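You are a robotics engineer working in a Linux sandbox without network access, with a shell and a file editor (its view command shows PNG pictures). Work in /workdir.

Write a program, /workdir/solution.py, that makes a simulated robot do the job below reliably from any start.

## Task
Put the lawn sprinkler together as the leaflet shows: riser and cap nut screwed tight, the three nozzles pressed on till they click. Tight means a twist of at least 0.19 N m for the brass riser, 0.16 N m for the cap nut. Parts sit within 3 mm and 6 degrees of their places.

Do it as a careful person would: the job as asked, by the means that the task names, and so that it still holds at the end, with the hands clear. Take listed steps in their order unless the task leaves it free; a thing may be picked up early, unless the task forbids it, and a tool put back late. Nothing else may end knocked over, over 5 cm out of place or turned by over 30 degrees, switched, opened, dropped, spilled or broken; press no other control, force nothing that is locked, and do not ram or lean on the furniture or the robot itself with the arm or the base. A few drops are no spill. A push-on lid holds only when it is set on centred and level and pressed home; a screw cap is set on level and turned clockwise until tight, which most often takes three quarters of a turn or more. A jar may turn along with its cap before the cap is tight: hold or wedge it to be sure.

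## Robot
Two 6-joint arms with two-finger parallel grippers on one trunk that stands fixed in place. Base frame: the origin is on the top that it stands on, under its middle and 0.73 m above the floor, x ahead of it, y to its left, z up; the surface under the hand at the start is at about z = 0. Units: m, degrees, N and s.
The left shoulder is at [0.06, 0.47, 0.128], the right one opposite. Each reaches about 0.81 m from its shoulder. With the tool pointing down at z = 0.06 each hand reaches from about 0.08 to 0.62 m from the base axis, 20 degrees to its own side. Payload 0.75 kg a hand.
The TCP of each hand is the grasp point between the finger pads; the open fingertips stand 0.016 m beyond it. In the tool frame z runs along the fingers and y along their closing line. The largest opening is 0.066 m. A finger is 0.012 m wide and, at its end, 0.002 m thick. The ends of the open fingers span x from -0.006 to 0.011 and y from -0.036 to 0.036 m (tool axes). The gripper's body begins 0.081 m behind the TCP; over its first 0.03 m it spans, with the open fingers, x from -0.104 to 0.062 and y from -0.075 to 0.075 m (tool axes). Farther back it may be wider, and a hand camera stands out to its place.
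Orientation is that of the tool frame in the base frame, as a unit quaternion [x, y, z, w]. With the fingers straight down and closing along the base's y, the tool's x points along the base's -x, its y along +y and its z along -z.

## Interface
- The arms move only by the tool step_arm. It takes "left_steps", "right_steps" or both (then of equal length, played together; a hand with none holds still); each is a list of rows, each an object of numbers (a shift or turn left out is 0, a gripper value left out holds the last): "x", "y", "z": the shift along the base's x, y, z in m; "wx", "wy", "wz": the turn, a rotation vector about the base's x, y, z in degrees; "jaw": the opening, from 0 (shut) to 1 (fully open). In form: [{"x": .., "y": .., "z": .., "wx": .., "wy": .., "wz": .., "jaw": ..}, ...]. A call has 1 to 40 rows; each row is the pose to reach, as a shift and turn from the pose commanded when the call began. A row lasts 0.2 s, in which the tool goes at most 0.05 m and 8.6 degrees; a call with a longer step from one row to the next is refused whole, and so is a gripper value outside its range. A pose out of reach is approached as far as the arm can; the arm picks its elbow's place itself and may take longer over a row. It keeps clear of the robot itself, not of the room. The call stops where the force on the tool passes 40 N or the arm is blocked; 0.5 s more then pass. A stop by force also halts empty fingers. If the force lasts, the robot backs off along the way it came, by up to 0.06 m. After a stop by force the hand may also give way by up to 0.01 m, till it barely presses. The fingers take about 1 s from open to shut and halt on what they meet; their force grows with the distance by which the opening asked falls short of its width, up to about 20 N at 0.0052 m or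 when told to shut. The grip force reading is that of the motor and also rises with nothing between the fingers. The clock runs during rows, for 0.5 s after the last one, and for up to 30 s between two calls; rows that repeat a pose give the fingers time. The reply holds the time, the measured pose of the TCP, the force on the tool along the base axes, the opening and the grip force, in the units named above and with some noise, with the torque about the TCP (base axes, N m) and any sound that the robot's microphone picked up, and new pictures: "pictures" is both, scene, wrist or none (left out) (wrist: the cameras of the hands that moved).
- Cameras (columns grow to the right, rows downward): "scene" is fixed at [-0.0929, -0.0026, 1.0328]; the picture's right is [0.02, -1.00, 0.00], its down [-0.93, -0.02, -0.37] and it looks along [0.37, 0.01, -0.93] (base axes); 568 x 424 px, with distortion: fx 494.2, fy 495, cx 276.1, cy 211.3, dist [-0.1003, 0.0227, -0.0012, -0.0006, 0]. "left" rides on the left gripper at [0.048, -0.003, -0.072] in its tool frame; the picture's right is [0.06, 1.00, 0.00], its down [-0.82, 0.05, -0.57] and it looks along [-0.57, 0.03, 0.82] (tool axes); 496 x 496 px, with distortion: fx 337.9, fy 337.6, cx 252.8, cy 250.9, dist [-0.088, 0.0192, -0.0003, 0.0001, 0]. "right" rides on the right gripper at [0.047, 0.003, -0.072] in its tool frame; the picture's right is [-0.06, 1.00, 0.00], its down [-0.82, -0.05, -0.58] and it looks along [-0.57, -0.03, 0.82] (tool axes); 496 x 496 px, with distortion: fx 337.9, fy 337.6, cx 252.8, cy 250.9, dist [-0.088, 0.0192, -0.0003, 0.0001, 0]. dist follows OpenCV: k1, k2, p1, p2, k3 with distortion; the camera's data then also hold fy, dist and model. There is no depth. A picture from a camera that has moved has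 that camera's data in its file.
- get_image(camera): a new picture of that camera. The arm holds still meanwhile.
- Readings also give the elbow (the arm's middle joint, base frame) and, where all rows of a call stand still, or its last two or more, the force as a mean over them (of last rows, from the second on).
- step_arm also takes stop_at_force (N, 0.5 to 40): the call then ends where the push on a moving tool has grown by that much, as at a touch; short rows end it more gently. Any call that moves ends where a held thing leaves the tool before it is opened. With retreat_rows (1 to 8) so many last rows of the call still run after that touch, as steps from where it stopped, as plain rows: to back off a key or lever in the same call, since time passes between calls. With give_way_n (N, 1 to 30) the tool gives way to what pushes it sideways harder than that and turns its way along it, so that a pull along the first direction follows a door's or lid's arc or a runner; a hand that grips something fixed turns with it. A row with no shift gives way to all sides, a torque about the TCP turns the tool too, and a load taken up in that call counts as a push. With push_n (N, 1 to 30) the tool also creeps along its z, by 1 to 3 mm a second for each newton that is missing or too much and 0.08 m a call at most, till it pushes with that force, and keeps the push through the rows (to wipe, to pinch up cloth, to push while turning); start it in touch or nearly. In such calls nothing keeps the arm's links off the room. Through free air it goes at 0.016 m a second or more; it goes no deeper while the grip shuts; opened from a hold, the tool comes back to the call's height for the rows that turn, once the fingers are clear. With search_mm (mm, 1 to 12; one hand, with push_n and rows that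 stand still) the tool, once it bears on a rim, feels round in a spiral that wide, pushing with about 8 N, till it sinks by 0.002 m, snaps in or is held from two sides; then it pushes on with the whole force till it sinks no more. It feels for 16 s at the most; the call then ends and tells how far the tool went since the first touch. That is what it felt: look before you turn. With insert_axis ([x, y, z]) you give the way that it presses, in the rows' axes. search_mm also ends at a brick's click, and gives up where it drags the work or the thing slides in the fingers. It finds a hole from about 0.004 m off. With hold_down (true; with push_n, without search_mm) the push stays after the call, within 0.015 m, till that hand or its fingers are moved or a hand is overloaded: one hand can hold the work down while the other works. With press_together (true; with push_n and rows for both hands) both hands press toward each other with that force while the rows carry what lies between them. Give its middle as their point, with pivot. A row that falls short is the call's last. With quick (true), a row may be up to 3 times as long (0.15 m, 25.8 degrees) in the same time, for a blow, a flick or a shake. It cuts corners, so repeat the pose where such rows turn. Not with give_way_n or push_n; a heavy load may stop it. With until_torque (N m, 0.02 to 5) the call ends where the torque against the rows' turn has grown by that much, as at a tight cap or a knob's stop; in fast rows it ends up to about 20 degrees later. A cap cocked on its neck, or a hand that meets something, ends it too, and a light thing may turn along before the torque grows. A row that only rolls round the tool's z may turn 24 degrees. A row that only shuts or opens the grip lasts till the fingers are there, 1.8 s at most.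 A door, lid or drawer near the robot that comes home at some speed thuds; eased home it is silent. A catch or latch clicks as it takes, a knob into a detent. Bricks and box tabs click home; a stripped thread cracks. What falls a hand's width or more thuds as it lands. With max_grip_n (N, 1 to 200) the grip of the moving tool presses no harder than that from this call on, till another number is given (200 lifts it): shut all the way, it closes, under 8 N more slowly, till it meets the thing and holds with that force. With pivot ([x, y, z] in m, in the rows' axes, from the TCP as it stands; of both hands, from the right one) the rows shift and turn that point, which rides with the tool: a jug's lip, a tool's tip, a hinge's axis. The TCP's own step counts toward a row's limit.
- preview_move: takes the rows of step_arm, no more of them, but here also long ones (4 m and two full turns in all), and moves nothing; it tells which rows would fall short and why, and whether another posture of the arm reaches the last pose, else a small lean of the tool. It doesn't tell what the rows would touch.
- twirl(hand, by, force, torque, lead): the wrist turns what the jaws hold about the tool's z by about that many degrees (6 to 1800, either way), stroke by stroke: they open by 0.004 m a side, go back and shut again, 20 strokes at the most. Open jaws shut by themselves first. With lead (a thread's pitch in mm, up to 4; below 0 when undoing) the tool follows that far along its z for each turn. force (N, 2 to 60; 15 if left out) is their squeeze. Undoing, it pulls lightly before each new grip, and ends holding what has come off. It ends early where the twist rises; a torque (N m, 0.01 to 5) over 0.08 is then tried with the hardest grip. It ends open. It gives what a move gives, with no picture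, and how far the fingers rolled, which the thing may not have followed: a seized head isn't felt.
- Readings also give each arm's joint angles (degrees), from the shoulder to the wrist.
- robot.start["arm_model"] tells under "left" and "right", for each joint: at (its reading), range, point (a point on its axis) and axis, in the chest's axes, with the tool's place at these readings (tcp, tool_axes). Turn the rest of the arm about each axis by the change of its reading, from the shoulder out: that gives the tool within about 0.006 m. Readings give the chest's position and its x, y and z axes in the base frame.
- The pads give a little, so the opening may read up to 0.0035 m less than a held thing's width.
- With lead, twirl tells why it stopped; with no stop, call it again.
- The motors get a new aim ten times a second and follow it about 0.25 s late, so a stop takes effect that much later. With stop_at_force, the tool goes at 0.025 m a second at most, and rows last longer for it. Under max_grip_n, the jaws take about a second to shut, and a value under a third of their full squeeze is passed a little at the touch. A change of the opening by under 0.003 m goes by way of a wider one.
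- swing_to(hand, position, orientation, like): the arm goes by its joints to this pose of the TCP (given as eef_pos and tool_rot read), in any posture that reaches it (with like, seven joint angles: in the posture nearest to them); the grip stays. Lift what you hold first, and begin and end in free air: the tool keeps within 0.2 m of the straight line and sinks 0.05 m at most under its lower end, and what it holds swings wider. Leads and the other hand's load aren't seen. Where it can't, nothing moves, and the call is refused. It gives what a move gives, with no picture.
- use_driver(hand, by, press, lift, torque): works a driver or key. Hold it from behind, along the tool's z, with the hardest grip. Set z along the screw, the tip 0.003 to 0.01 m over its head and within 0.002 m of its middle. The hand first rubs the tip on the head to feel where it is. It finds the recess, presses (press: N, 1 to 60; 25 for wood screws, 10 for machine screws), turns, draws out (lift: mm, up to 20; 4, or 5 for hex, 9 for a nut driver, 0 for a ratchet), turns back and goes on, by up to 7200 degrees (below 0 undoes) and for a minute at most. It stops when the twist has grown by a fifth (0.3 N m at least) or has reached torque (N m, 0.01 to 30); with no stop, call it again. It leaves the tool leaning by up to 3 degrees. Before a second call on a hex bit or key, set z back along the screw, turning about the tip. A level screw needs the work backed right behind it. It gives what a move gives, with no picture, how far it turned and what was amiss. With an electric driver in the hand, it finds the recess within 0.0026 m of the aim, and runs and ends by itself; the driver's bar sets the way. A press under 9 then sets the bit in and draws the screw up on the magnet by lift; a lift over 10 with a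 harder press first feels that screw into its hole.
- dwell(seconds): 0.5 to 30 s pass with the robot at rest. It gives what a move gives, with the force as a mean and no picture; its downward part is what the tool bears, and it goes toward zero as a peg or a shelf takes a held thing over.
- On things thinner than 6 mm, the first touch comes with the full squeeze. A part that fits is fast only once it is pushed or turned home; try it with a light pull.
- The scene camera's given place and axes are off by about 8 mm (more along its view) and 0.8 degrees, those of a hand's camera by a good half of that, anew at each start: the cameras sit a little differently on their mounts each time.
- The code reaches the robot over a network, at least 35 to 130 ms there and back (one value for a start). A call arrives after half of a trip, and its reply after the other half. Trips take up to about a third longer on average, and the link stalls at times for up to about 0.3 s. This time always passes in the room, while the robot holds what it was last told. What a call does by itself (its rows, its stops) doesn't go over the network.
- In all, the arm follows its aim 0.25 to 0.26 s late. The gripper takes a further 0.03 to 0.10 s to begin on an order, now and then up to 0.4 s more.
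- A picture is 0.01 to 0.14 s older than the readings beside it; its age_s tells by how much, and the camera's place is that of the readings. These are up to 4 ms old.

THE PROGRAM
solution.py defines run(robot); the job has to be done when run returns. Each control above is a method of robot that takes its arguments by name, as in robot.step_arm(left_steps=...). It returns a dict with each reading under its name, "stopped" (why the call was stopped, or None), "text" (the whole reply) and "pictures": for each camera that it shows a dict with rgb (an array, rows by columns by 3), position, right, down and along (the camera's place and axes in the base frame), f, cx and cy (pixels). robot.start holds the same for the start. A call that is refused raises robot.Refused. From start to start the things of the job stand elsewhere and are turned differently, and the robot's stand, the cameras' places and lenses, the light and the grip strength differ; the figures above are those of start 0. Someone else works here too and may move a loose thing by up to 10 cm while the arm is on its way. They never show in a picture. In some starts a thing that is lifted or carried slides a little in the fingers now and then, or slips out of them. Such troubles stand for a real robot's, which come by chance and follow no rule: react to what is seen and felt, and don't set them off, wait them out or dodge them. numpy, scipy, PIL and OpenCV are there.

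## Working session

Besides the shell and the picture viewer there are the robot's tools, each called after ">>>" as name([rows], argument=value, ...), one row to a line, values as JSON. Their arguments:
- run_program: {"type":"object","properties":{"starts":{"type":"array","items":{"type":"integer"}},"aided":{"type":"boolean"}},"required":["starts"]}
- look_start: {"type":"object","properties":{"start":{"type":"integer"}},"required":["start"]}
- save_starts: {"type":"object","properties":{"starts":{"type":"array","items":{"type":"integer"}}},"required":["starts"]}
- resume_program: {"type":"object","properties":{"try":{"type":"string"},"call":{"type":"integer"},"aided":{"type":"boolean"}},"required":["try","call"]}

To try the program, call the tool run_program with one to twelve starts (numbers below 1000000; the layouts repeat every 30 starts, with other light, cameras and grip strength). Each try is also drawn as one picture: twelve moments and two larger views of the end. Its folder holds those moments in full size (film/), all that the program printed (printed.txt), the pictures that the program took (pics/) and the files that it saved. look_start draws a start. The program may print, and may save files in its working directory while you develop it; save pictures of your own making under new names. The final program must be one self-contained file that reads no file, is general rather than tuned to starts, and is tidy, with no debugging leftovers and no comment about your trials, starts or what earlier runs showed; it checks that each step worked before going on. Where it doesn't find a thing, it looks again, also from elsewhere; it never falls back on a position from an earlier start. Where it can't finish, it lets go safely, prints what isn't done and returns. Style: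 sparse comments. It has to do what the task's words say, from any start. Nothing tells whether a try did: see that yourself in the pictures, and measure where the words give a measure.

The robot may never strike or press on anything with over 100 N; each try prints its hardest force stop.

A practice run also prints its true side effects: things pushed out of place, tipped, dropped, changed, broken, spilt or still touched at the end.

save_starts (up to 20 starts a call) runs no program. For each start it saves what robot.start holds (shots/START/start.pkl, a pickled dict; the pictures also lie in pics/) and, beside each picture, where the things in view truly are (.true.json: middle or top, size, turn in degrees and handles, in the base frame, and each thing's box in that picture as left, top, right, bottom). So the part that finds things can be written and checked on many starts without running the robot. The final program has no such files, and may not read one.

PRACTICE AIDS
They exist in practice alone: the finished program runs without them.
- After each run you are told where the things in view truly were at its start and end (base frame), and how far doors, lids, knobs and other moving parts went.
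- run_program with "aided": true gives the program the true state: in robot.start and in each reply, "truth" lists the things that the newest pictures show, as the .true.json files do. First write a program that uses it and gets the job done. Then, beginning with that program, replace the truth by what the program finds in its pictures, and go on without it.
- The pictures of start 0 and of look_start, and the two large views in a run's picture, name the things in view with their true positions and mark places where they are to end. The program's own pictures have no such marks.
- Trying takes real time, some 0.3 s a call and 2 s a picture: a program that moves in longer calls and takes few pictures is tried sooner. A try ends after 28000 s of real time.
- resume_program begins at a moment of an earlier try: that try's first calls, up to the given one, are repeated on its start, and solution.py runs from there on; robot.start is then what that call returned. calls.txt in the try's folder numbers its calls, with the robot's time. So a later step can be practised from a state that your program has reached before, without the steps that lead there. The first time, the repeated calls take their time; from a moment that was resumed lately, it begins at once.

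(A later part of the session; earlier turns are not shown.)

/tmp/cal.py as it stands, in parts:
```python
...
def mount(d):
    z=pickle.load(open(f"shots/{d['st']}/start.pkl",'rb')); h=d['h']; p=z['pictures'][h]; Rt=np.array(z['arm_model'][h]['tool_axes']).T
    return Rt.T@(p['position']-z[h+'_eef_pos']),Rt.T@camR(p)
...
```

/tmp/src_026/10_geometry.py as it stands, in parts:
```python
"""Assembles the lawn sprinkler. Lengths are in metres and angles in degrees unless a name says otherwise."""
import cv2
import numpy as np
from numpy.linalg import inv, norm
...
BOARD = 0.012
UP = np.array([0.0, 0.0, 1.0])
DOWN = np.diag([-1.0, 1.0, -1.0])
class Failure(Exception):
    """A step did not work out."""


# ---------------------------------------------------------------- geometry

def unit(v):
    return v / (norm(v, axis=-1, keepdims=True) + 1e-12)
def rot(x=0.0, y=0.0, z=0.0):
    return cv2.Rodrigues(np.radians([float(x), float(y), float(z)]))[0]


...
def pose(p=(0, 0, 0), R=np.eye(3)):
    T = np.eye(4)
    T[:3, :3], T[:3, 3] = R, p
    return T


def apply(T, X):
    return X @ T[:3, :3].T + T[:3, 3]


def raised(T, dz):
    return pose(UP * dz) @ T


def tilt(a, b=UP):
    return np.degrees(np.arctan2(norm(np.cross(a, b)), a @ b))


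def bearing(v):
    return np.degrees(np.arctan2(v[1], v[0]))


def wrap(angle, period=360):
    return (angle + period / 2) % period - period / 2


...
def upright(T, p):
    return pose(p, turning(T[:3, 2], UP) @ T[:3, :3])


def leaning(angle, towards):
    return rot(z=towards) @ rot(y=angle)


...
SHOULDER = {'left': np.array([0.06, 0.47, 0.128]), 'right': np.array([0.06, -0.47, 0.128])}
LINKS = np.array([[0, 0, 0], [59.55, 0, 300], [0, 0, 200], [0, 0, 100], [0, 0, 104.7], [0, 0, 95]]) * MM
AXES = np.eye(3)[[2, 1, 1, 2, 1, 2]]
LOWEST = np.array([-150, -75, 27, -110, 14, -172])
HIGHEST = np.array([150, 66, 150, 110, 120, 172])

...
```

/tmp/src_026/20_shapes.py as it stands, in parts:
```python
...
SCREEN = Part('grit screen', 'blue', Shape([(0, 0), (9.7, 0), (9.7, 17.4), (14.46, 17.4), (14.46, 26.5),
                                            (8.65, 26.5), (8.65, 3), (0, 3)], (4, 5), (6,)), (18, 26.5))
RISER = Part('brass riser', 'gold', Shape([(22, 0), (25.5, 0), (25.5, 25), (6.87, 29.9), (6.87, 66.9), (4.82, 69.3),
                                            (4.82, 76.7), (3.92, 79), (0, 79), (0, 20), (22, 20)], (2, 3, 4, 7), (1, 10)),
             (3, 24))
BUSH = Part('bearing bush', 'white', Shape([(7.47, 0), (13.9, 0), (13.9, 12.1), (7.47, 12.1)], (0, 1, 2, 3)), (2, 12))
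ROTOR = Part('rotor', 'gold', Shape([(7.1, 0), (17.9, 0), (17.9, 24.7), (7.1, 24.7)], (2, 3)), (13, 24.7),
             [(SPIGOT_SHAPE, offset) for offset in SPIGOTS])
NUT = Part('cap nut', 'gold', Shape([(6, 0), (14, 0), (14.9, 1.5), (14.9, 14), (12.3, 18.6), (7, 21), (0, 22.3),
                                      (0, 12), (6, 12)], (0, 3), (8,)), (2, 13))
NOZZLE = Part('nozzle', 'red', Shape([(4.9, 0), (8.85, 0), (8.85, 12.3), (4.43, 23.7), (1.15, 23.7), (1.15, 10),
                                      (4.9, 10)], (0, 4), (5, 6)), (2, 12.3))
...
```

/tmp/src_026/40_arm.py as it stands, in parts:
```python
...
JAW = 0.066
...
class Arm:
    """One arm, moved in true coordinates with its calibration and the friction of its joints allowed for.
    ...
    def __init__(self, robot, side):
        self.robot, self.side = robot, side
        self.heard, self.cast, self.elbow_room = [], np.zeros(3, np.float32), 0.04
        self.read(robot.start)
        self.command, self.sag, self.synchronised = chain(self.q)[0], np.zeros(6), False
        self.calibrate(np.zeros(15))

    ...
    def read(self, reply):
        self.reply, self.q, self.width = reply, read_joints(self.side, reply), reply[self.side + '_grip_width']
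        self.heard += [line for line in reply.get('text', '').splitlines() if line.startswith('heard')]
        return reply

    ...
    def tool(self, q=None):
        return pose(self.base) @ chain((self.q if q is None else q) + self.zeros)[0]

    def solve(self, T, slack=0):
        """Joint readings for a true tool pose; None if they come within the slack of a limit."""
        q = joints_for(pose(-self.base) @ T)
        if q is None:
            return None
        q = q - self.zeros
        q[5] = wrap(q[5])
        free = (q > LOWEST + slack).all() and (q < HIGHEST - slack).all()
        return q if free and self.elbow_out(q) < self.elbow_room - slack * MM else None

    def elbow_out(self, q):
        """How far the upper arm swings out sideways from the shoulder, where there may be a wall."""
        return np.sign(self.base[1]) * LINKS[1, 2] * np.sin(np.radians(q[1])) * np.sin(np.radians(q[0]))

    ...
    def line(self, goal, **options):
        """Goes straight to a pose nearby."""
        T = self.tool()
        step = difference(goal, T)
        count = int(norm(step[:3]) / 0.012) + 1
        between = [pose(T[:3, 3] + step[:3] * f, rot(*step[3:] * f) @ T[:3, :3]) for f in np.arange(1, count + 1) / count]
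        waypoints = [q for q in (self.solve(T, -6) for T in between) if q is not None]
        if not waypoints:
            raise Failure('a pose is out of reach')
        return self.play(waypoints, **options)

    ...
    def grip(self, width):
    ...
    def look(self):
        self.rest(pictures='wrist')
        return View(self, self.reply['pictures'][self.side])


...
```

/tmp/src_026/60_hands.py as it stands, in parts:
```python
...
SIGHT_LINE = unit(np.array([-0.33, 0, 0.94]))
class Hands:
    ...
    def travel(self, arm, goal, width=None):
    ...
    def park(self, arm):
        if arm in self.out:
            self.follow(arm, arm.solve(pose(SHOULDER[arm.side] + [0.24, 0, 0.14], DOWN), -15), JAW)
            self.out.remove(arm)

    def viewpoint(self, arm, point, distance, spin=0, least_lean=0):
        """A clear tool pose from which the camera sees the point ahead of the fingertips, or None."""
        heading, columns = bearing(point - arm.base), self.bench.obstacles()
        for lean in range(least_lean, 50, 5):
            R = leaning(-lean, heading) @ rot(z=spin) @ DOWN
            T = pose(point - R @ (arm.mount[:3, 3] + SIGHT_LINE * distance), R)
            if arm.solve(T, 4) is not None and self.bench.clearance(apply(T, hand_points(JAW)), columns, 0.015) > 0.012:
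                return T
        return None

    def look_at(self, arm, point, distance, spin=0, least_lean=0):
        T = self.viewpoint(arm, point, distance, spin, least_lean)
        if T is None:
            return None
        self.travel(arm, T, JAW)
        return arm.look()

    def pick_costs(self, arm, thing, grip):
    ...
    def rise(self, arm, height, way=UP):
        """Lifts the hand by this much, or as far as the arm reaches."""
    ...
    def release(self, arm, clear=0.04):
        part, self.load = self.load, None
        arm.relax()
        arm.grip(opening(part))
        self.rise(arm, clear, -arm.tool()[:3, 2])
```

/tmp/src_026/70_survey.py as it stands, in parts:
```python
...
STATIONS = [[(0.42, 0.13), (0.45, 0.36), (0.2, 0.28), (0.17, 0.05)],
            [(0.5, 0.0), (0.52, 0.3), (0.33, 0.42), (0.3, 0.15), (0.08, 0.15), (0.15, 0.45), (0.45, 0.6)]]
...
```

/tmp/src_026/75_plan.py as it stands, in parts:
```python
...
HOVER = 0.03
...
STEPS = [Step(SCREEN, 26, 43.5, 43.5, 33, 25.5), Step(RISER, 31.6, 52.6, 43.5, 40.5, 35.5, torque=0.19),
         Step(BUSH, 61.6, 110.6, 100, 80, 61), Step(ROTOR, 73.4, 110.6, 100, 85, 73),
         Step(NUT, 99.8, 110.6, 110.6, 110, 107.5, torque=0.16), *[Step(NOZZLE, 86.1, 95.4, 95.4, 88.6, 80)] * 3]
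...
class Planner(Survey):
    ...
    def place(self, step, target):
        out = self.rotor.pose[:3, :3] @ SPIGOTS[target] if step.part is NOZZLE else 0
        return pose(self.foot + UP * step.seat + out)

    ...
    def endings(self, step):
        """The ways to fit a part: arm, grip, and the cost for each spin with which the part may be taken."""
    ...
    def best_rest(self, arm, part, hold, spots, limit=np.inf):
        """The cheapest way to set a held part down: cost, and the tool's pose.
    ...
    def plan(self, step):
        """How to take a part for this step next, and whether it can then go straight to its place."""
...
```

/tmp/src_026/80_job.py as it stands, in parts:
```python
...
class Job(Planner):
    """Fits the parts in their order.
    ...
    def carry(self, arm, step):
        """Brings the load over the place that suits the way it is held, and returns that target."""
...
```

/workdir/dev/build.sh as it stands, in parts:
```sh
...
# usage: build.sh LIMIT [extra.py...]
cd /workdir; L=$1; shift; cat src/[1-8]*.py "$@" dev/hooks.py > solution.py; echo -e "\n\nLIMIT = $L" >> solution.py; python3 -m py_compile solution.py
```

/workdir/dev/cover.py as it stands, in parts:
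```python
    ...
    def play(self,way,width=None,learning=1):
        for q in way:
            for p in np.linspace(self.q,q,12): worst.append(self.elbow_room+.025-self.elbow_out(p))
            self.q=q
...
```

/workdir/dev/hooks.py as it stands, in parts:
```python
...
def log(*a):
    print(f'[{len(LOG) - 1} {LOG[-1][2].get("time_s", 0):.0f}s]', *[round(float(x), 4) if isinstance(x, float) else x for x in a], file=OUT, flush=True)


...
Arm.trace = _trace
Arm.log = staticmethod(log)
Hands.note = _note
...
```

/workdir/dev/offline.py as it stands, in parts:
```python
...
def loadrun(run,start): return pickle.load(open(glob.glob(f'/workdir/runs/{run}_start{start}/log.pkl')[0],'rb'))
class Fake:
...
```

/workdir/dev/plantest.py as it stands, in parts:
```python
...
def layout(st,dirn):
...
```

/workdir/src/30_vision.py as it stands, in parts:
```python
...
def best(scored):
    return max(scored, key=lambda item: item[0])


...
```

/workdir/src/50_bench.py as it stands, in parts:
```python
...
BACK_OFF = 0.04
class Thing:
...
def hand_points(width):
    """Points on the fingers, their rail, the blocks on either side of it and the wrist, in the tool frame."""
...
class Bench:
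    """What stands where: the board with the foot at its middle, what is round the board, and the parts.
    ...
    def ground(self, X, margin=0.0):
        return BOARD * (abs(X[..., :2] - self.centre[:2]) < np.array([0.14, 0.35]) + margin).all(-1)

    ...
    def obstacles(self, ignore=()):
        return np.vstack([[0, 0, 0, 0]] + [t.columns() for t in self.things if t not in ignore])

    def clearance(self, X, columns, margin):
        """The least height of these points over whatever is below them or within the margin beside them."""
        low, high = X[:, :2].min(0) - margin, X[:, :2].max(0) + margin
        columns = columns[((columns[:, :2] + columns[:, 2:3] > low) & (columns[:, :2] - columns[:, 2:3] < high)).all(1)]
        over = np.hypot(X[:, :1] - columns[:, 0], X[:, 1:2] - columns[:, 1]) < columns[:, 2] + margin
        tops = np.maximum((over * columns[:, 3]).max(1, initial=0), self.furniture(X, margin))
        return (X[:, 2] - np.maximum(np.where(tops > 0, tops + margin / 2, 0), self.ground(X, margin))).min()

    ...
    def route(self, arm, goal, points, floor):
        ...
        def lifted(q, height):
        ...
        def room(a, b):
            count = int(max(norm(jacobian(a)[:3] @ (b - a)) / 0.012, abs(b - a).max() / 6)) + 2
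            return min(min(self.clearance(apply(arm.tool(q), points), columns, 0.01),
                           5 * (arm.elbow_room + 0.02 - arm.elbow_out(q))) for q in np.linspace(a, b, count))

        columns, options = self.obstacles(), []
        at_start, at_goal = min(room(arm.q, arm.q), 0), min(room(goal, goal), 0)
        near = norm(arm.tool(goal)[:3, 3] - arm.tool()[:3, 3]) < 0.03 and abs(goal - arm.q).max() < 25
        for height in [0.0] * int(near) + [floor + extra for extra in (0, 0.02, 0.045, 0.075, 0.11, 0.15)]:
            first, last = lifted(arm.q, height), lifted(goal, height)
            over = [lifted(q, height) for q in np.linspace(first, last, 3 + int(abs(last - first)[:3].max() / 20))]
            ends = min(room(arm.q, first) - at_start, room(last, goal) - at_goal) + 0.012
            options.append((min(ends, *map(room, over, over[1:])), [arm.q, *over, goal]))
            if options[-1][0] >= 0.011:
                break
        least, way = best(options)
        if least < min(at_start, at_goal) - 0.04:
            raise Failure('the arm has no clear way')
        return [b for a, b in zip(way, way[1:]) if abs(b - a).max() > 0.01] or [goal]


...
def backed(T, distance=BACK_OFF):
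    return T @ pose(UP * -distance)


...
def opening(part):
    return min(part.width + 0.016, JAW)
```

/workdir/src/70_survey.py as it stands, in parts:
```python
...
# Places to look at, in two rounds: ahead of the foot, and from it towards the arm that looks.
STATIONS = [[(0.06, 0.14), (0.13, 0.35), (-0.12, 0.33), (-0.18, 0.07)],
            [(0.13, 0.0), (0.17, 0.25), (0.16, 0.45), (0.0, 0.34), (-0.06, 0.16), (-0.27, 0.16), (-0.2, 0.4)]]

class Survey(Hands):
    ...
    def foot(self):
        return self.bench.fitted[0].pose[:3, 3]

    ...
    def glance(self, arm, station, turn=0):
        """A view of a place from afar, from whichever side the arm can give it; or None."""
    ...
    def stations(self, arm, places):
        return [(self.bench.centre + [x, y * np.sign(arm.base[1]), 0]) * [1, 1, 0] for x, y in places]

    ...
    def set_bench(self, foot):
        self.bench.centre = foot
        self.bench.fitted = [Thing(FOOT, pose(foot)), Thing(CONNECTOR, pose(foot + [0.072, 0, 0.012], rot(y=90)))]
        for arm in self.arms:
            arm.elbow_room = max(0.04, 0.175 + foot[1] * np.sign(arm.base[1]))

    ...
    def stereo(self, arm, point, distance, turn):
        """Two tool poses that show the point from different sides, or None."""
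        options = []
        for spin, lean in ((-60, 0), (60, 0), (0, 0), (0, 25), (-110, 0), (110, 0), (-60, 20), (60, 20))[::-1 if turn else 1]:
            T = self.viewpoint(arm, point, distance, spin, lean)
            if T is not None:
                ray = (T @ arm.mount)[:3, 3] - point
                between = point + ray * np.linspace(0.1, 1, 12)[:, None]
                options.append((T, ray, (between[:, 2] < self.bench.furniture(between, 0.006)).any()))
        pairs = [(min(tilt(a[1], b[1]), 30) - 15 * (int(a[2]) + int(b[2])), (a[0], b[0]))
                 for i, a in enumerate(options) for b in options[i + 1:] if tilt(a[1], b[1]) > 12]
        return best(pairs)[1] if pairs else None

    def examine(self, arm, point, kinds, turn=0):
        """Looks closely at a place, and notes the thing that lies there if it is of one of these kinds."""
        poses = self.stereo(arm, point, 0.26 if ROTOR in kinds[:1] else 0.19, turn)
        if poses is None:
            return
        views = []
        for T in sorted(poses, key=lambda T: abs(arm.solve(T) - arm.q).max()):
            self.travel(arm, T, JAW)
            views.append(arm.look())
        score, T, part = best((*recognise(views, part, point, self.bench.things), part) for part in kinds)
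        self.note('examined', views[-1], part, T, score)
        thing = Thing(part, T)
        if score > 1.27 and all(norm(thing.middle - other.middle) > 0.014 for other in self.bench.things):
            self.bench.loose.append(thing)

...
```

```bash
cd /workdir; grep -l "leant" runs/*/out.txt; python3 - <<'E'
def sub(f,a,b):
    s=open(f).read(); assert s.count(a)==1,(f,a,s.count(a)); open(f,'w').write(s.replace(a,b))
sub('src/10_geometry.py','LOWEST = np.array([-150, -75,','LOWEST = np.array([-150, -45,')
sub('src/10_geometry.py','''    """A step did not work out."""
''','''    """A step did not work out."""


class NoWay(Failure):
    """The arm cannot get to a pose, and has not set out."""
''')
sub('src/40_arm.py','''        """How far the upper arm swings out sideways from the shoulder, where there may be a wall."""
        return np.sign(self.base[1]) * LINKS[1, 2] * np.sin(np.radians(q[1])) * np.sin(np.radians(q[0]))''',
'''        """How far the upper arm swings out towards the side wall, which comes closer behind the robot."""
        ahead, left, _ = leaning(q[1], q[0])[:, 2] * LINKS[1, 2]
        return left * np.sign(self.base[1]) + 0.4 * max(0, -0.11 - ahead)''')
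sub('src/50_bench.py','5 * (arm.elbow_room + 0.02 - arm.elbow_out(q))','4 * (arm.elbow_room + 0.01 - arm.elbow_out(q))')
sub('src/50_bench.py',"raise Failure('the arm has no clear way')","raise NoWay('the arm has no clear way')")
sub('src/70_survey.py','max(0.04, 0.175 + foot[1]','max(0.04, 0.172 + foot[1]')
sub('src/60_hands.py','''            raise Failure('a pose is out of reach')
        self.out = [arm]''','''            raise NoWay('a pose is out of reach')
        self.out = [arm]''')
sub('src/60_hands.py','''    def look_at(self, arm, point, distance, spin=0, least_lean=0):
        T = self.viewpoint(arm, point, distance, spin, least_lean)
        if T is None:
            return None
        self.travel(arm, T, JAW)
        return arm.look()
''','''    def look_from(self, arm, T):
        try:
            self.travel(arm, T, JAW)
        except NoWay:
            return None
        return arm.look()

    def look_at(self, arm, point, distance, spin=0, least_lean=0):
        T = self.viewpoint(arm, point, distance, spin, least_lean)
        return None if T is None else self.look_from(arm, T)
''')
sub('src/70_survey.py','''        if poses is None:
            return
        views = []
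        for T in sorted(poses, key=lambda T: abs(arm.solve(T) - arm.q).max()):
            self.travel(arm, T, JAW)
            views.append(arm.look())
''','''        views = [self.look_from(arm, T) for T in sorted(poses, key=lambda T: abs(arm.solve(T) - arm.q).max())]
        if not views or None in views:
            return
''')
sub('src/70_survey.py','''from different sides, or None."""''','''from different sides, if there are any."""''')
sub('src/70_survey.py','return best(pairs)[1] if pairs else None','return best(pairs)[1] if pairs else ()')
sub('src/70_survey.py','[[(0.06, 0.14), (0.13, 0.35), (-0.12, 0.33), (-0.18, 0.07)],','[[(0.06, 0.14), (0.15, 0.35), (0.0, 0.35), (-0.14, 0.3), (-0.18, 0.07)],')
sub('src/70_survey.py','(0.0, 0.34), (-0.06, 0.16)','(0.02, 0.32), (-0.06, 0.16)')
E
sed -i 's/self.elbow_room+.025-/self.elbow_room+.03-/' dev/cover.py; python3 dev/cover.py
```

```text
runs/021_start304/out.txt
runs/021_start308/out.txt
runs/021_start310/out.txt
runs/021_start314/out.txt
runs/026_start339/out.txt
0 -0.07  -0 -0 -1 70 -1 0 0 1 63 0 elbow 0.064
0 -0.02  -0 -0 -1 -1 -1 0 0 1 1 0 elbow 0.059
0 0.03  -0 -0 -1 -1 -0 0 0 1 1 0 elbow 0.051
0 0.08  -0 -0 -1 -63 -0 0 0 1 72 1 elbow 0.058
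0 0.13  -0 -0 -1 121 -0 0 0 1 -155 1 elbow 0.050
1 -0.07  -57 -57 -58 -61 -61 -66 -130 -56 -56 -57 -59 -58 -60 120 elbow 0.037
1 -0.02  -57 -57 -58 -61 -60 -63 152 - - - - - - - elbow 0.129
1 0.03  -56 -57 -58 -60 -59 -61 -124 -56 -57 -57 -60 -59 -63 -130 elbow 0.075
1 0.08  -56 -57 -58 -59 -58 -59 -119 -57 -57 -57 -61 -60 -66 130 elbow 0.040
1 0.13  -57 -57 -57 -58 -57 -60 - -56 -57 -57 -61 -62 -72 151 elbow 0.029
```

View /workdir/view/a.png

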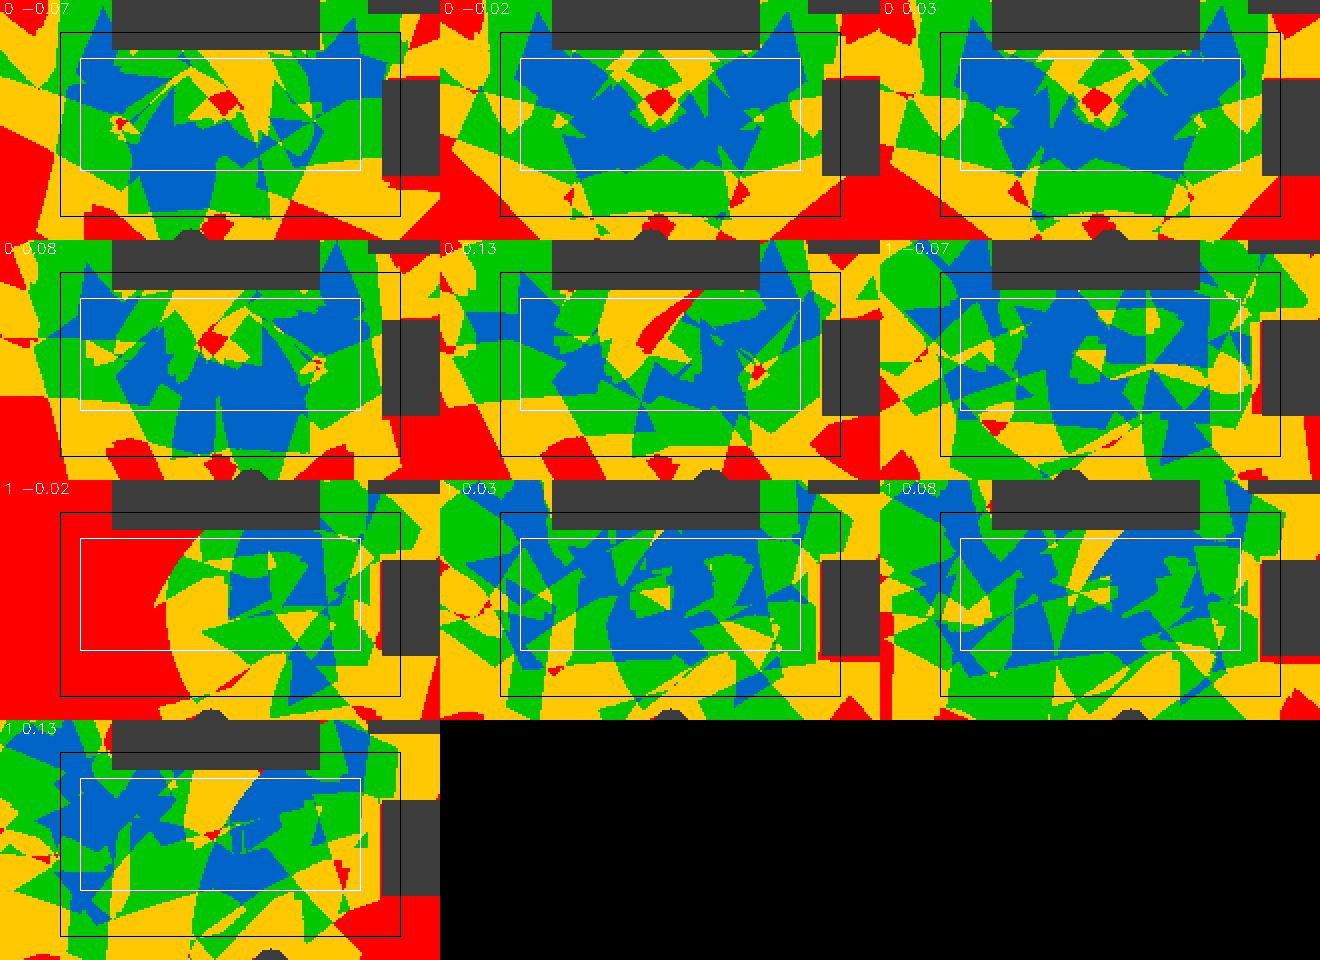

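```bash
cd /workdir; cat > /tmp/trap.py <<'E'
exec(open('/workdir/dev/offline.py').read())
np.set_printoptions(precision=3)
L=loadrun('026',334)
job=Job(Fake(L[0][2])); job.set_bench(np.array([0.365,-0.02,BOARD])); arm=job.arms[1]
p=job.stations(arm,STATIONS[1])[-1]
for spin in (0,-50,50,-110,110):
    T=job.viewpoint(arm,p,0.36,wrap(spin+50,260))
    if T is not None: print(spin,T[:3,3],arm.solve(T),tilt(-T[:3,2])); break
q=arm.solve(T); g=arm.solve(pose(SHOULDER[arm.side] + [0.24, 0, 0.14], DOWN), -15)
for x in np.linspace(q,g,12):
    X=apply(arm.tool(x),hand_points(JAW)); print(x,arm.elbow_out(x),job.bench.clearance(X,job.bench.obstacles(),0.01),X.min(0))
E
python3 /tmp/trap.py
```

```text
0 [ 0.034 -0.545  0.21 ] [-134.474  -37.1    130.886   10.847  114.296  152.058] 29.999999999999993
[-134.474  -37.1    130.886   10.847  114.296  152.058] -0.1291284923859191 0.18006014353185482 [-0.096 -0.635  0.18 ]
[-122.25   -35.732  128.49     9.861  112.771  138.235] -0.14816995862690496 0.18381241550183325 [-0.075 -0.657  0.184]
[-110.025  -34.363  126.093    8.875  111.246  124.411] -0.15909468654657036 0.18893855943994264 [-0.066 -0.689  0.189]
[-97.8   -32.995 123.696   7.889 109.722 110.588] -0.1618577584944344 0.19512885257347637 [-0.057 -0.704  0.195]
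[-85.575 -31.626 121.3     6.903 108.197  96.764] -0.15684460512803403 0.20143403342287786 [-0.023 -0.7    0.201]
[-73.35  -30.258 118.903   5.917 106.672  82.941] -0.14483007408463738 0.20851918004185016 [ 0.014 -0.71   0.209]
[-61.125 -28.89  116.506   4.93  105.148  69.117] -0.12691733714217385 -0.6566568938372891 [ 0.072 -0.729  0.216]
[-48.9   -27.521 114.11    3.944 103.623  55.294] -0.10446069149925762 0.11680610450331215 [ 0.114 -0.725  0.224]
[-36.675 -26.153 111.713   2.958 102.098  41.47 ] -0.078977131211733 0.12443458655840085 [ 0.15  -0.7    0.231]
[-24.45  -24.784 109.316   1.972 100.574  27.647] -0.05025886732995827 0.13175086686324095 [ 0.186 -0.656  0.239]
[-12.225 -23.416 106.92    0.986  99.049  13.823] -0.022638182960938186 0.13820302543123558 [ 0.22  -0.595  0.245]
[  0.    -22.047 104.523   0.     97.524   0.   ] 0.001044835913422726 0.14500000000000002 [ 0.238 -0.545  0.252]
```

```bash
cd /workdir; python3 - <<'E'
def sub(f,a,b):
    s=open(f).read(); assert s.count(a)==1,(f,a,s.count(a)); open(f,'w').write(s.replace(a,b))
sub('src/10_geometry.py','np.array([-150, -45,','np.array([-105, -45,')
sub('src/10_geometry.py','HIGHEST = np.array([150,','HIGHEST = np.array([105,')
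sub('src/40_arm.py','''        free = (q > LOWEST + slack).all() and (q < HIGHEST - slack).all()
''','''        free = (q > LOWEST + slack).all() and (q < HIGHEST - slack).all() and q[0] * self.outward < 25
''')
sub('src/40_arm.py','return left * np.sign(self.base[1]) + 0.4','return left * self.outward + 0.4')
sub('src/40_arm.py','self.robot, self.side = robot, side','self.robot, self.side, self.outward = robot, side, np.sign(SHOULDER[side][1])')
sub('src/70_survey.py','foot[1] * np.sign(arm.base[1])','foot[1] * arm.outward')
sub('src/70_survey.py','y * np.sign(arm.base[1])','y * arm.outward')
sub('src/50_bench.py','''        for height in [0.0] * int(near) + [floor + extra for extra in (0, 0.02, 0.045, 0.075, 0.11, 0.15)]:
            first, last = lifted(arm.q, height), lifted(goal, height)
            over = [lifted(q, height) for q in np.linspace(first, last, 3 + int(abs(last - first)[:3].max() / 20))]
''','''        heights = [floor + extra for extra in (0, 0.02, 0.045, 0.075, 0.11, 0.15)]
        open_space = [np.array([-35 * arm.outward, 0, 80, 0, 100, roll]) for roll in (arm.q[5], goal[5])]
        for height, via in [(0.0, [])] * int(near) + [(height, via) for via in ([], open_space) for height in heights]:
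            first, last = lifted(arm.q, height), lifted(goal, height)
            over = [lifted(q, height) for a, b in zip([first, *via], [*via, last])
                    for q in np.linspace(a, b, 3 + int(abs(b - a)[:3].max() / 20))]
''')
sub('src/50_bench.py','''        if least < min(at_start, at_goal) - 0.04:''','''        self.log('ROUTE', len(options), least, at_start, at_goal) if len(options) > 6 else None
        if least < min(at_start, at_goal) - 0.04:''')
sub('dev/hooks.py','Arm.log = staticmethod(log)','Arm.log = Bench.log = staticmethod(log)')
E
cat > dev/drytest.py <<'E'
import sys; ARGS=sys.argv[1:]; __name__='x'
exec(open('/workdir/dev/plantest.py').read())
R=[]; Bench.log=staticmethod(lambda *a:R.append('%s:%d/%.3f/%.3f/%.3f'%(WHERE,*a[1:])))
def dry(st,dirn=0):
    global WHERE
    job=layout(st,dirn); R.clear(); t0=time.time(); worst=[1]; PIC=job.arms[0].robot.start['pictures']; bad=[]
    def play(self,way,width=None,learning=1):
        for q in way:
            for p in np.linspace(self.q,q,12): worst.append(self.elbow_room+.03-self.elbow_out(p))
            self.q=q
        if width is not None: self.width=width
    Arm.play=play; Arm.look=lambda self:1; Arm.grip=lambda self,w:setattr(self,'width',w); Arm.relax=lambda self:None
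    for a in job.arms: a.synchronised=True
    for arm in job.arms:
        WHERE='cal'; n=sum(bool(job.look_at(arm, job.foot + UP * 0.015, d, s, l)) for s,l,d in ((0, 30, 0.27), (-85, 0, 0.25), (0, 0, 0.25), (85, 0, 0.25)))
        if n<4: bad.append(f'cal{arm.side[0]}{n}')
    seen=set()
    for arm in job.arms[::-1]:
        WHERE='st'
        for p in job.stations(arm,STATIONS[0]):
            if not job.glance(arm,p): bad.append('station')
        for t in job.bench.loose:
            WHERE='ex'
            if norm(t.middle-arm.base)<.68 and id(t) not in seen:
                P=job.stereo(arm,t.middle,.26 if t.part is ROTOR else .19,0)
                if P and all(job.look_from(arm,T) for T in P): seen.add(id(t))
    bad+=['unseen '+t.part.name for t in job.bench.loose if id(t) not in seen]; txt=''
    try:
      for step in STEPS:
        k=0; txt+=' '+step.part.name[-4:]+':'
        for _ in range(5):
            WHERE='pick'+step.part.name[-4:]
            (arm,thing,grip),direct=job.plan(step); txt+=f'~{job.bench.squeeze*1e3:.0f}'*bool(job.bench.squeeze)+f"{arm.side[0].upper()}{tilt(-grip[:3,2]):.0f}"
            job.travel(arm,backed(thing.pose@grip),opening(thing.part)); arm.line(thing.pose@grip); job.bench.squeeze=0
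            job.bench.loose.remove(thing); job.load,job.hold=thing.part,inv(grip); arm.width=thing.part.width; job.rise(arm,HOVER); WHERE='carry'+step.part.name[-4:]
            if direct:
                k=job.carry(arm,step); T=arm.tool()@job.hold; arm.line(raised(arm.tool(),step.aim-step.top-HOVER))
                if step.part is NOZZLE: job.bare.remove(k)
                job.bench.fitted.append(Thing(step.part,job.place(step,k))); job.release(arm,max(BACK_OFF, step.top + 0.012)); break
            spots=job.spots(arm,Thing(thing.part,raised(thing.pose,.03)),job.endings(step)); c,T=job.best_rest(arm,thing.part,job.hold,spots)
            job.travel(arm,raised(T,HOVER)); arm.line(T); P=T@job.hold; left=tilt(P[:3,2]); g=job.bench.ground(P[:3,3]); job.release(arm); txt+='>'
            if left<27: P=upright(P,np.r_[P[:2,3],g])
            else:
                P=pose(P[:3,3],leaning({NOZZLE:112,RISER:111,NUT:87,SCREEN:75,BUSH:90}[thing.part],bearing(P[:3,2]))); P=raised(P,g-apply(P,thing.part.points)[:,2].min())
            t=Thing(thing.part,P); WHERE='ex2'; S=job.stereo(arm,t.middle,.26 if t.part is ROTOR else .19,0)
            if not (S and all(job.look_from(arm,T) for T in S)): bad.append('ex2')
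            job.bench.loose.append(t)
        job.done+=1
      WHERE='park'
      for a in job.arms: job.park(a)
    except Failure as e: bad.append('FAIL '+WHERE+' '+str(e))
    print(st,'y%.2f'%job.foot[1],txt,'elbow %.3f'%min(worst),bad,R,'%.0fs'%(time.time()-t0),flush=True)
for a in ARGS:
    st,_,d=a.partition(':'); dry(int(st),int(d or 0))
E
(timeout 560 python3 dev/drytest.py 4 8 9 10 14 15 20 20:180 0 1 2 3 5 6 7 11 > /tmp/d1.txt 2>&1 &); timeout 560 python3 dev/drytest.py 12 13 16 17 18 19 21 22 23 24 25 26 27 28 29 > /tmp/d2.txt 2>&1; sleep 15; cat /tmp/d1.txt /tmp/d2.txt
```

```text
4 y0.13  reen:R0>L0 iser:L10 bush:R40>L0 otor:L0  nut:L0 zzle:L20 zzle:R20 zzle:R0>L0 elbow 0.031 [] [] 15s
8 y0.13  reen:R0>L0 iser:L10 bush:R0>L0 otor:L0  nut:R10>L0 zzle:L0 zzle:R20 zzle:R20>L0 elbow 0.044 ['unseen cap nut', 'unseen nozzle', 'unseen nozzle'] ['ex2:7/0.052/0.000/0.000', 'ex2:7/0.068/0.000/0.000'] 20s
9 y0.13  reen:L0 iser:L10 bush:R10>L0 otor:L0  nut:R30>L0 zzle:L10 zzle:L20 zzle:L0 elbow 0.043 [] [] 10s
10 y0.13  reen:R20>L0 iser:R30 bush:L20 otor:L0  nut:R20>L0 zzle:L10 zzle:L0 zzle:R0>L0 elbow 0.032 ['unseen cap nut'] [] 16s
14 y0.13  reen:R0>L0 iser:R0>L0 bush:R30>L0 otor:L0  nut:R0>L0 zzle:L10 zzle:L0 zzle:R120>R70>L0 elbow 0.031 ['unseen bearing bush'] ['carryzzle:7/0.042/0.000/0.000', 'ex2:7/0.098/0.000/0.000'] 33s
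15 y0.13  reen:L0 iser:L30 bush:R20>L0 otor:L0  nut:L20 zzle:L0 zzle:L0 zzle:R0>L0 elbow 0.032 ['unseen bearing bush'] [] 12s
20 y0.13  reen:R20>L0 iser:L10 bush:R0>L0 otor:L0  nut:L0 zzle:L0 zzle:R20 zzle:~20R110>L60>L0 elbow 0.030 ['unseen nozzle'] [] 18s
20 y0.13  reen:R20>L0 iser:L10 bush:R0>L0 otor:L0  nut:L0 zzle:L0 zzle:R20 zzle:~20R120>R70>L0 elbow 0.030 ['unseen nozzle'] ['ex2:7/0.098/0.000/0.000'] 23s
0 y0.03  reen:L10 iser:R10 bush:R20 otor:L0  nut:R20 zzle:R0 zzle:R30 zzle:R30 elbow 0.051 ['unseen nozzle'] [] 9s
12 y0.03  reen:L10 iser:R10 bush:R20 otor:L0  nut:R20 zzle:R0 zzle:R0>L0 zzle:R30 elbow 0.040 [] [] 14s
13 y-0.02  reen:R0 iser:R110>R50>R0 bush:R0 otor:L20  nut:R0 zzle:R0 zzle:R10 zzle:R0>R20 elbow 0.059 [] ['carryiser:7/0.042/0.000/0.000', 'ex2:7/0.069/0.000/0.000'] 20s
16 y-0.07  reen:R0 iser:~5R30 bush:R20 otor:L30  nut:R0 zzle:R0 zzle:R0 zzle:R10 elbow 0.064 ['unseen bearing bush'] [] 4s
17 y-0.02  reen:R0 iser:R0 bush:R0 otor:L20  nut:R0 zzle:R0 zzle:R20 zzle:R20 elbow 0.059 [] [] 4s
18 y-0.07  reen:R0 iser:R0 bush:R30 otor:L30  nut:R0 zzle:R0 zzle:R0 zzle:R20 elbow 0.064 [] ['carrybush:12/0.012/-0.093/0.000'] 4s
19 y0.08  reen:R0>L0 iser:L10 bush:L10 otor:L0  nut:R30 zzle:R0 zzle:R0>L0 zzle:~15R20>L0 elbow 0.058 [] [] 14s
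21 y0.03  reen:R10 iser:R10 bush:R20 otor:L0  nut:L10 zzle:R0 zzle:L0 zzle:R30 elbow 0.051 [] [] 5s
22 y0.03  reen:R10 iser:R10 bush:L0 otor:L0  nut:R20 zzle:R0 zzle:L30 zzle:R0>L0 elbow 0.051 [] [] 12s
23 y0.03  reen:L0 iser:R10 bush:L0 otor:L0  nut:R110>R50>L0 zzle:R0 zzle:R0>L0 zzle:R70>L10 elbow 0.051 ['unseen cap nut'] [] 30s
24 y-0.02  reen:R0 iser:R0 bush:R0 otor:L20  nut:R10 zzle:R0 zzle:R10 zzle:R20 elbow 0.059 [] [] 4s
25 y0.03  reen:R10 iser:R10 bush:R20 otor:L0  nut:R20 zzle:R0 zzle:L0 zzle:L10 elbow 0.051 [] [] 3s
26 y0.03  reen:R10 iser:R30 bush:L0 otor:L0  nut:R20 zzle:R0 zzle:R30 zzle:R30 elbow 0.051 [] [] 9s
27 y0.03  reen:R10 iser:R10 bush:R20 otor:L0  nut:L0 zzle:R0 zzle:R30 zzle:R30 elbow 0.051 [] [] 9s
28 y0.03  reen:R10 iser:L0 bush:R20 otor:L0  nut:R20 zzle:R0 zzle:L0 zzle:R30 elbow 0.051 ['unseen nozzle'] [] 4s
29 y0.03  reen:R10 iser:R10 bush:R20 otor:L0  nut:R20 zzle:R0 zzle:L0 zzle:R30 elbow 0.051 ['unseen bearing bush'] [] 5s
```

```bash
cd /workdir; tail -7 /tmp/d1.txt; python3 - <<'E'
def sub(f,a,b):
    s=open(f).read(); assert s.count(a)==1,(f,a,s.count(a)); open(f,'w').write(s.replace(a,b))
sub('src/60_hands.py','''        for lean in range(least_lean, 50, 5):
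            R = leaning(-lean, heading) @ rot(z=spin) @ DOWN
            T = pose(point - R @ (arm.mount[:3, 3] + SIGHT_LINE * distance), R)
''','''        for lean, further in product(range(least_lean, 50, 5), (0, 0.02, 0.04)):
            R = leaning(-lean, heading) @ rot(z=spin) @ DOWN
            T = pose(point - R @ (arm.mount[:3, 3] + SIGHT_LINE * (distance + further)), R)
''')
sub('src/10_geometry.py','import cv2\n','from itertools import product\n\nimport cv2\n')
E
(timeout 560 python3 dev/drytest.py 8 10 14 15 20 0 > /tmp/d1.txt 2>&1 &); timeout 560 python3 dev/drytest.py 16 23 28 29 2 3 6 11 > /tmp/d2.txt 2>&1; sleep 25; cat /tmp/d1.txt /tmp/d2.txt
```

```text
14 y0.13  reen:R0>L0 iser:R0>L0 bush:R30>L0 otor:L0  nut:R0>L0 zzle:L10 zzle:L0 zzle:R120>R70>L0 elbow 0.031 ['unseen bearing bush'] ['carryzzle:7/0.042/0.000/0.000', 'ex2:7/0.098/0.000/0.000'] 33s
15 y0.13  reen:L0 iser:L30 bush:R20>L0 otor:L0  nut:L20 zzle:L0 zzle:L0 zzle:R0>L0 elbow 0.032 ['unseen bearing bush'] [] 12s
20 y0.13  reen:R20>L0 iser:L10 bush:R0>L0 otor:L0  nut:L0 zzle:L0 zzle:R20 zzle:~20R110>L60>L0 elbow 0.030 ['unseen nozzle'] [] 18s
20 y0.13  reen:R20>L0 iser:L10 bush:R0>L0 otor:L0  nut:L0 zzle:L0 zzle:R20 zzle:~20R120>R70>L0 elbow 0.030 ['unseen nozzle'] ['ex2:7/0.098/0.000/0.000'] 23s
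0 y0.03  reen:L10 iser:R10 bush:R20 otor:L0  nut:R20 zzle:R0 zzle:R30 zzle:R30 elbow 0.051 ['unseen nozzle'] [] 9s
1 y0.03  reen:L0 iser:R10 bush:L0 otor:L0  nut:R20 zzle:R0 zzle:R30 zzle:~5R120>R60>L10 elbow 0.051 [] [] 13s
2 y-0.02  reen:R0 iser:R0 bush:R0 otor:L20  nut:R10 zzle:R0 zzle:R20 zzle:R20 elbow 0.059 ['unseen cap nut', 'unseen nozzle'] [] 3s
8 y0.13  reen:R0>L0 iser:L10 bush:R0>L0 otor:L0  nut:R10>L0 zzle:L0 zzle:R20 zzle:R20>L0 elbow 0.040 [] ['ex2:7/0.052/0.000/0.000', 'ex2:7/0.068/0.000/0.000'] 29s
10 y0.13  reen:R20>L0 iser:R30 bush:L20 otor:L0  nut:R20>L0 zzle:L10 zzle:L0 zzle:R0>L0 elbow 0.039 [] [] 25s
14 y0.13  reen:R0>L0 iser:R0>L0 bush:R30>L0 otor:L0  nut:R0>L0 zzle:L10 zzle:L0 zzle:R120>R70>L0 elbow 0.031 ['unseen bearing bush'] ['carryzzle:7/0.042/0.000/0.000', 'ex2:7/0.110/0.000/0.000'] 40s
15 y0.13  reen:L0 iser:L30 bush:R20>L0 otor:L0  nut:L20 zzle:L0 zzle:L0 zzle:R0>L0 elbow 0.040 [] [] 13s
20 y0.13  reen:R20>L0 iser:L10 bush:R0>L0 otor:L0  nut:L0 zzle:L0 zzle:R20 zzle:~20R110>L60>L0 elbow 0.030 [] ['ex2:7/0.112/0.000/0.000', 'ex2:7/0.106/0.000/0.000'] 19s
3 y0.03  reen:R10 iser:R100>L60>L0 bush:R20 otor:L0  nut:R20 zzle:R0 zzle:L0 zzle:R30 elbow 0.051 ['unseen brass riser'] [] 25s
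5 y0.03  reen:L0 iser:R10 bush:R20 otor:L0  nut:R20 zzle:R0 zzle:R30 zzle:R120>R70>L20 elbow 0.037 [] [] 20s
6 y0.03  reen:R10 iser:R10 bush:R20 otor:L0  nut:R20 zzle:R0 zzle:R30 zzle:R30 elbow 0.051 [] [] 15s
7 y-0.07  reen:R0 iser:R0 bush:R0 otor:L30  nut:R0 zzle:R0 zzle:R0 zzle:R20 elbow 0.064 [] [] 6s
11 y-0.02  reen:R0 iser:R0 bush:R0 otor:L20  nut:R0 zzle:R0 zzle:R20 zzle:R70>R20 elbow 0.059 ['unseen nozzle'] [] 12s
16 y-0.07  reen:R0 iser:~5R30 bush:R20 otor:L30  nut:R0 zzle:R0 zzle:R0 zzle:R10 elbow 0.064 [] [] 6s
23 y0.03  reen:L0 iser:R10 bush:L0 otor:L0  nut:R110>R50>L0 zzle:R0 zzle:R0>L0 zzle:R70>L10 elbow 0.051 [] [] 44s
28 y0.03  reen:R10 iser:L0 bush:R20 otor:L0  nut:R20 zzle:R0 zzle:L0 zzle:R30 elbow 0.051 [] [] 7s
29 y0.03  reen:R10 iser:R10 bush:R20 otor:L0  nut:R20 zzle:R0 zzle:L0 zzle:R30 elbow 0.051 [] [] 8s
2 y-0.02  reen:R0 iser:R0 bush:R0 otor:L20  nut:R10 zzle:R0 zzle:R20 zzle:R20 elbow 0.059 [] [] 4s
3 y0.03  reen:R10 iser:R100>L60>L0 bush:R20 otor:L0  nut:R20 zzle:R0 zzle:L0 zzle:R30 elbow 0.051 [] [] 18s
6 y0.03  reen:R10 iser:R10 bush:R20 otor:L0  nut:R20 zzle:R0 zzle:R30 zzle:R30 elbow 0.051 [] [] 9s
11 y-0.02  reen:R0 iser:R0 bush:R0 otor:L20  nut:R0 zzle:R0 zzle:R20 zzle:R70>R20 elbow 0.059 [] [] 7s
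```

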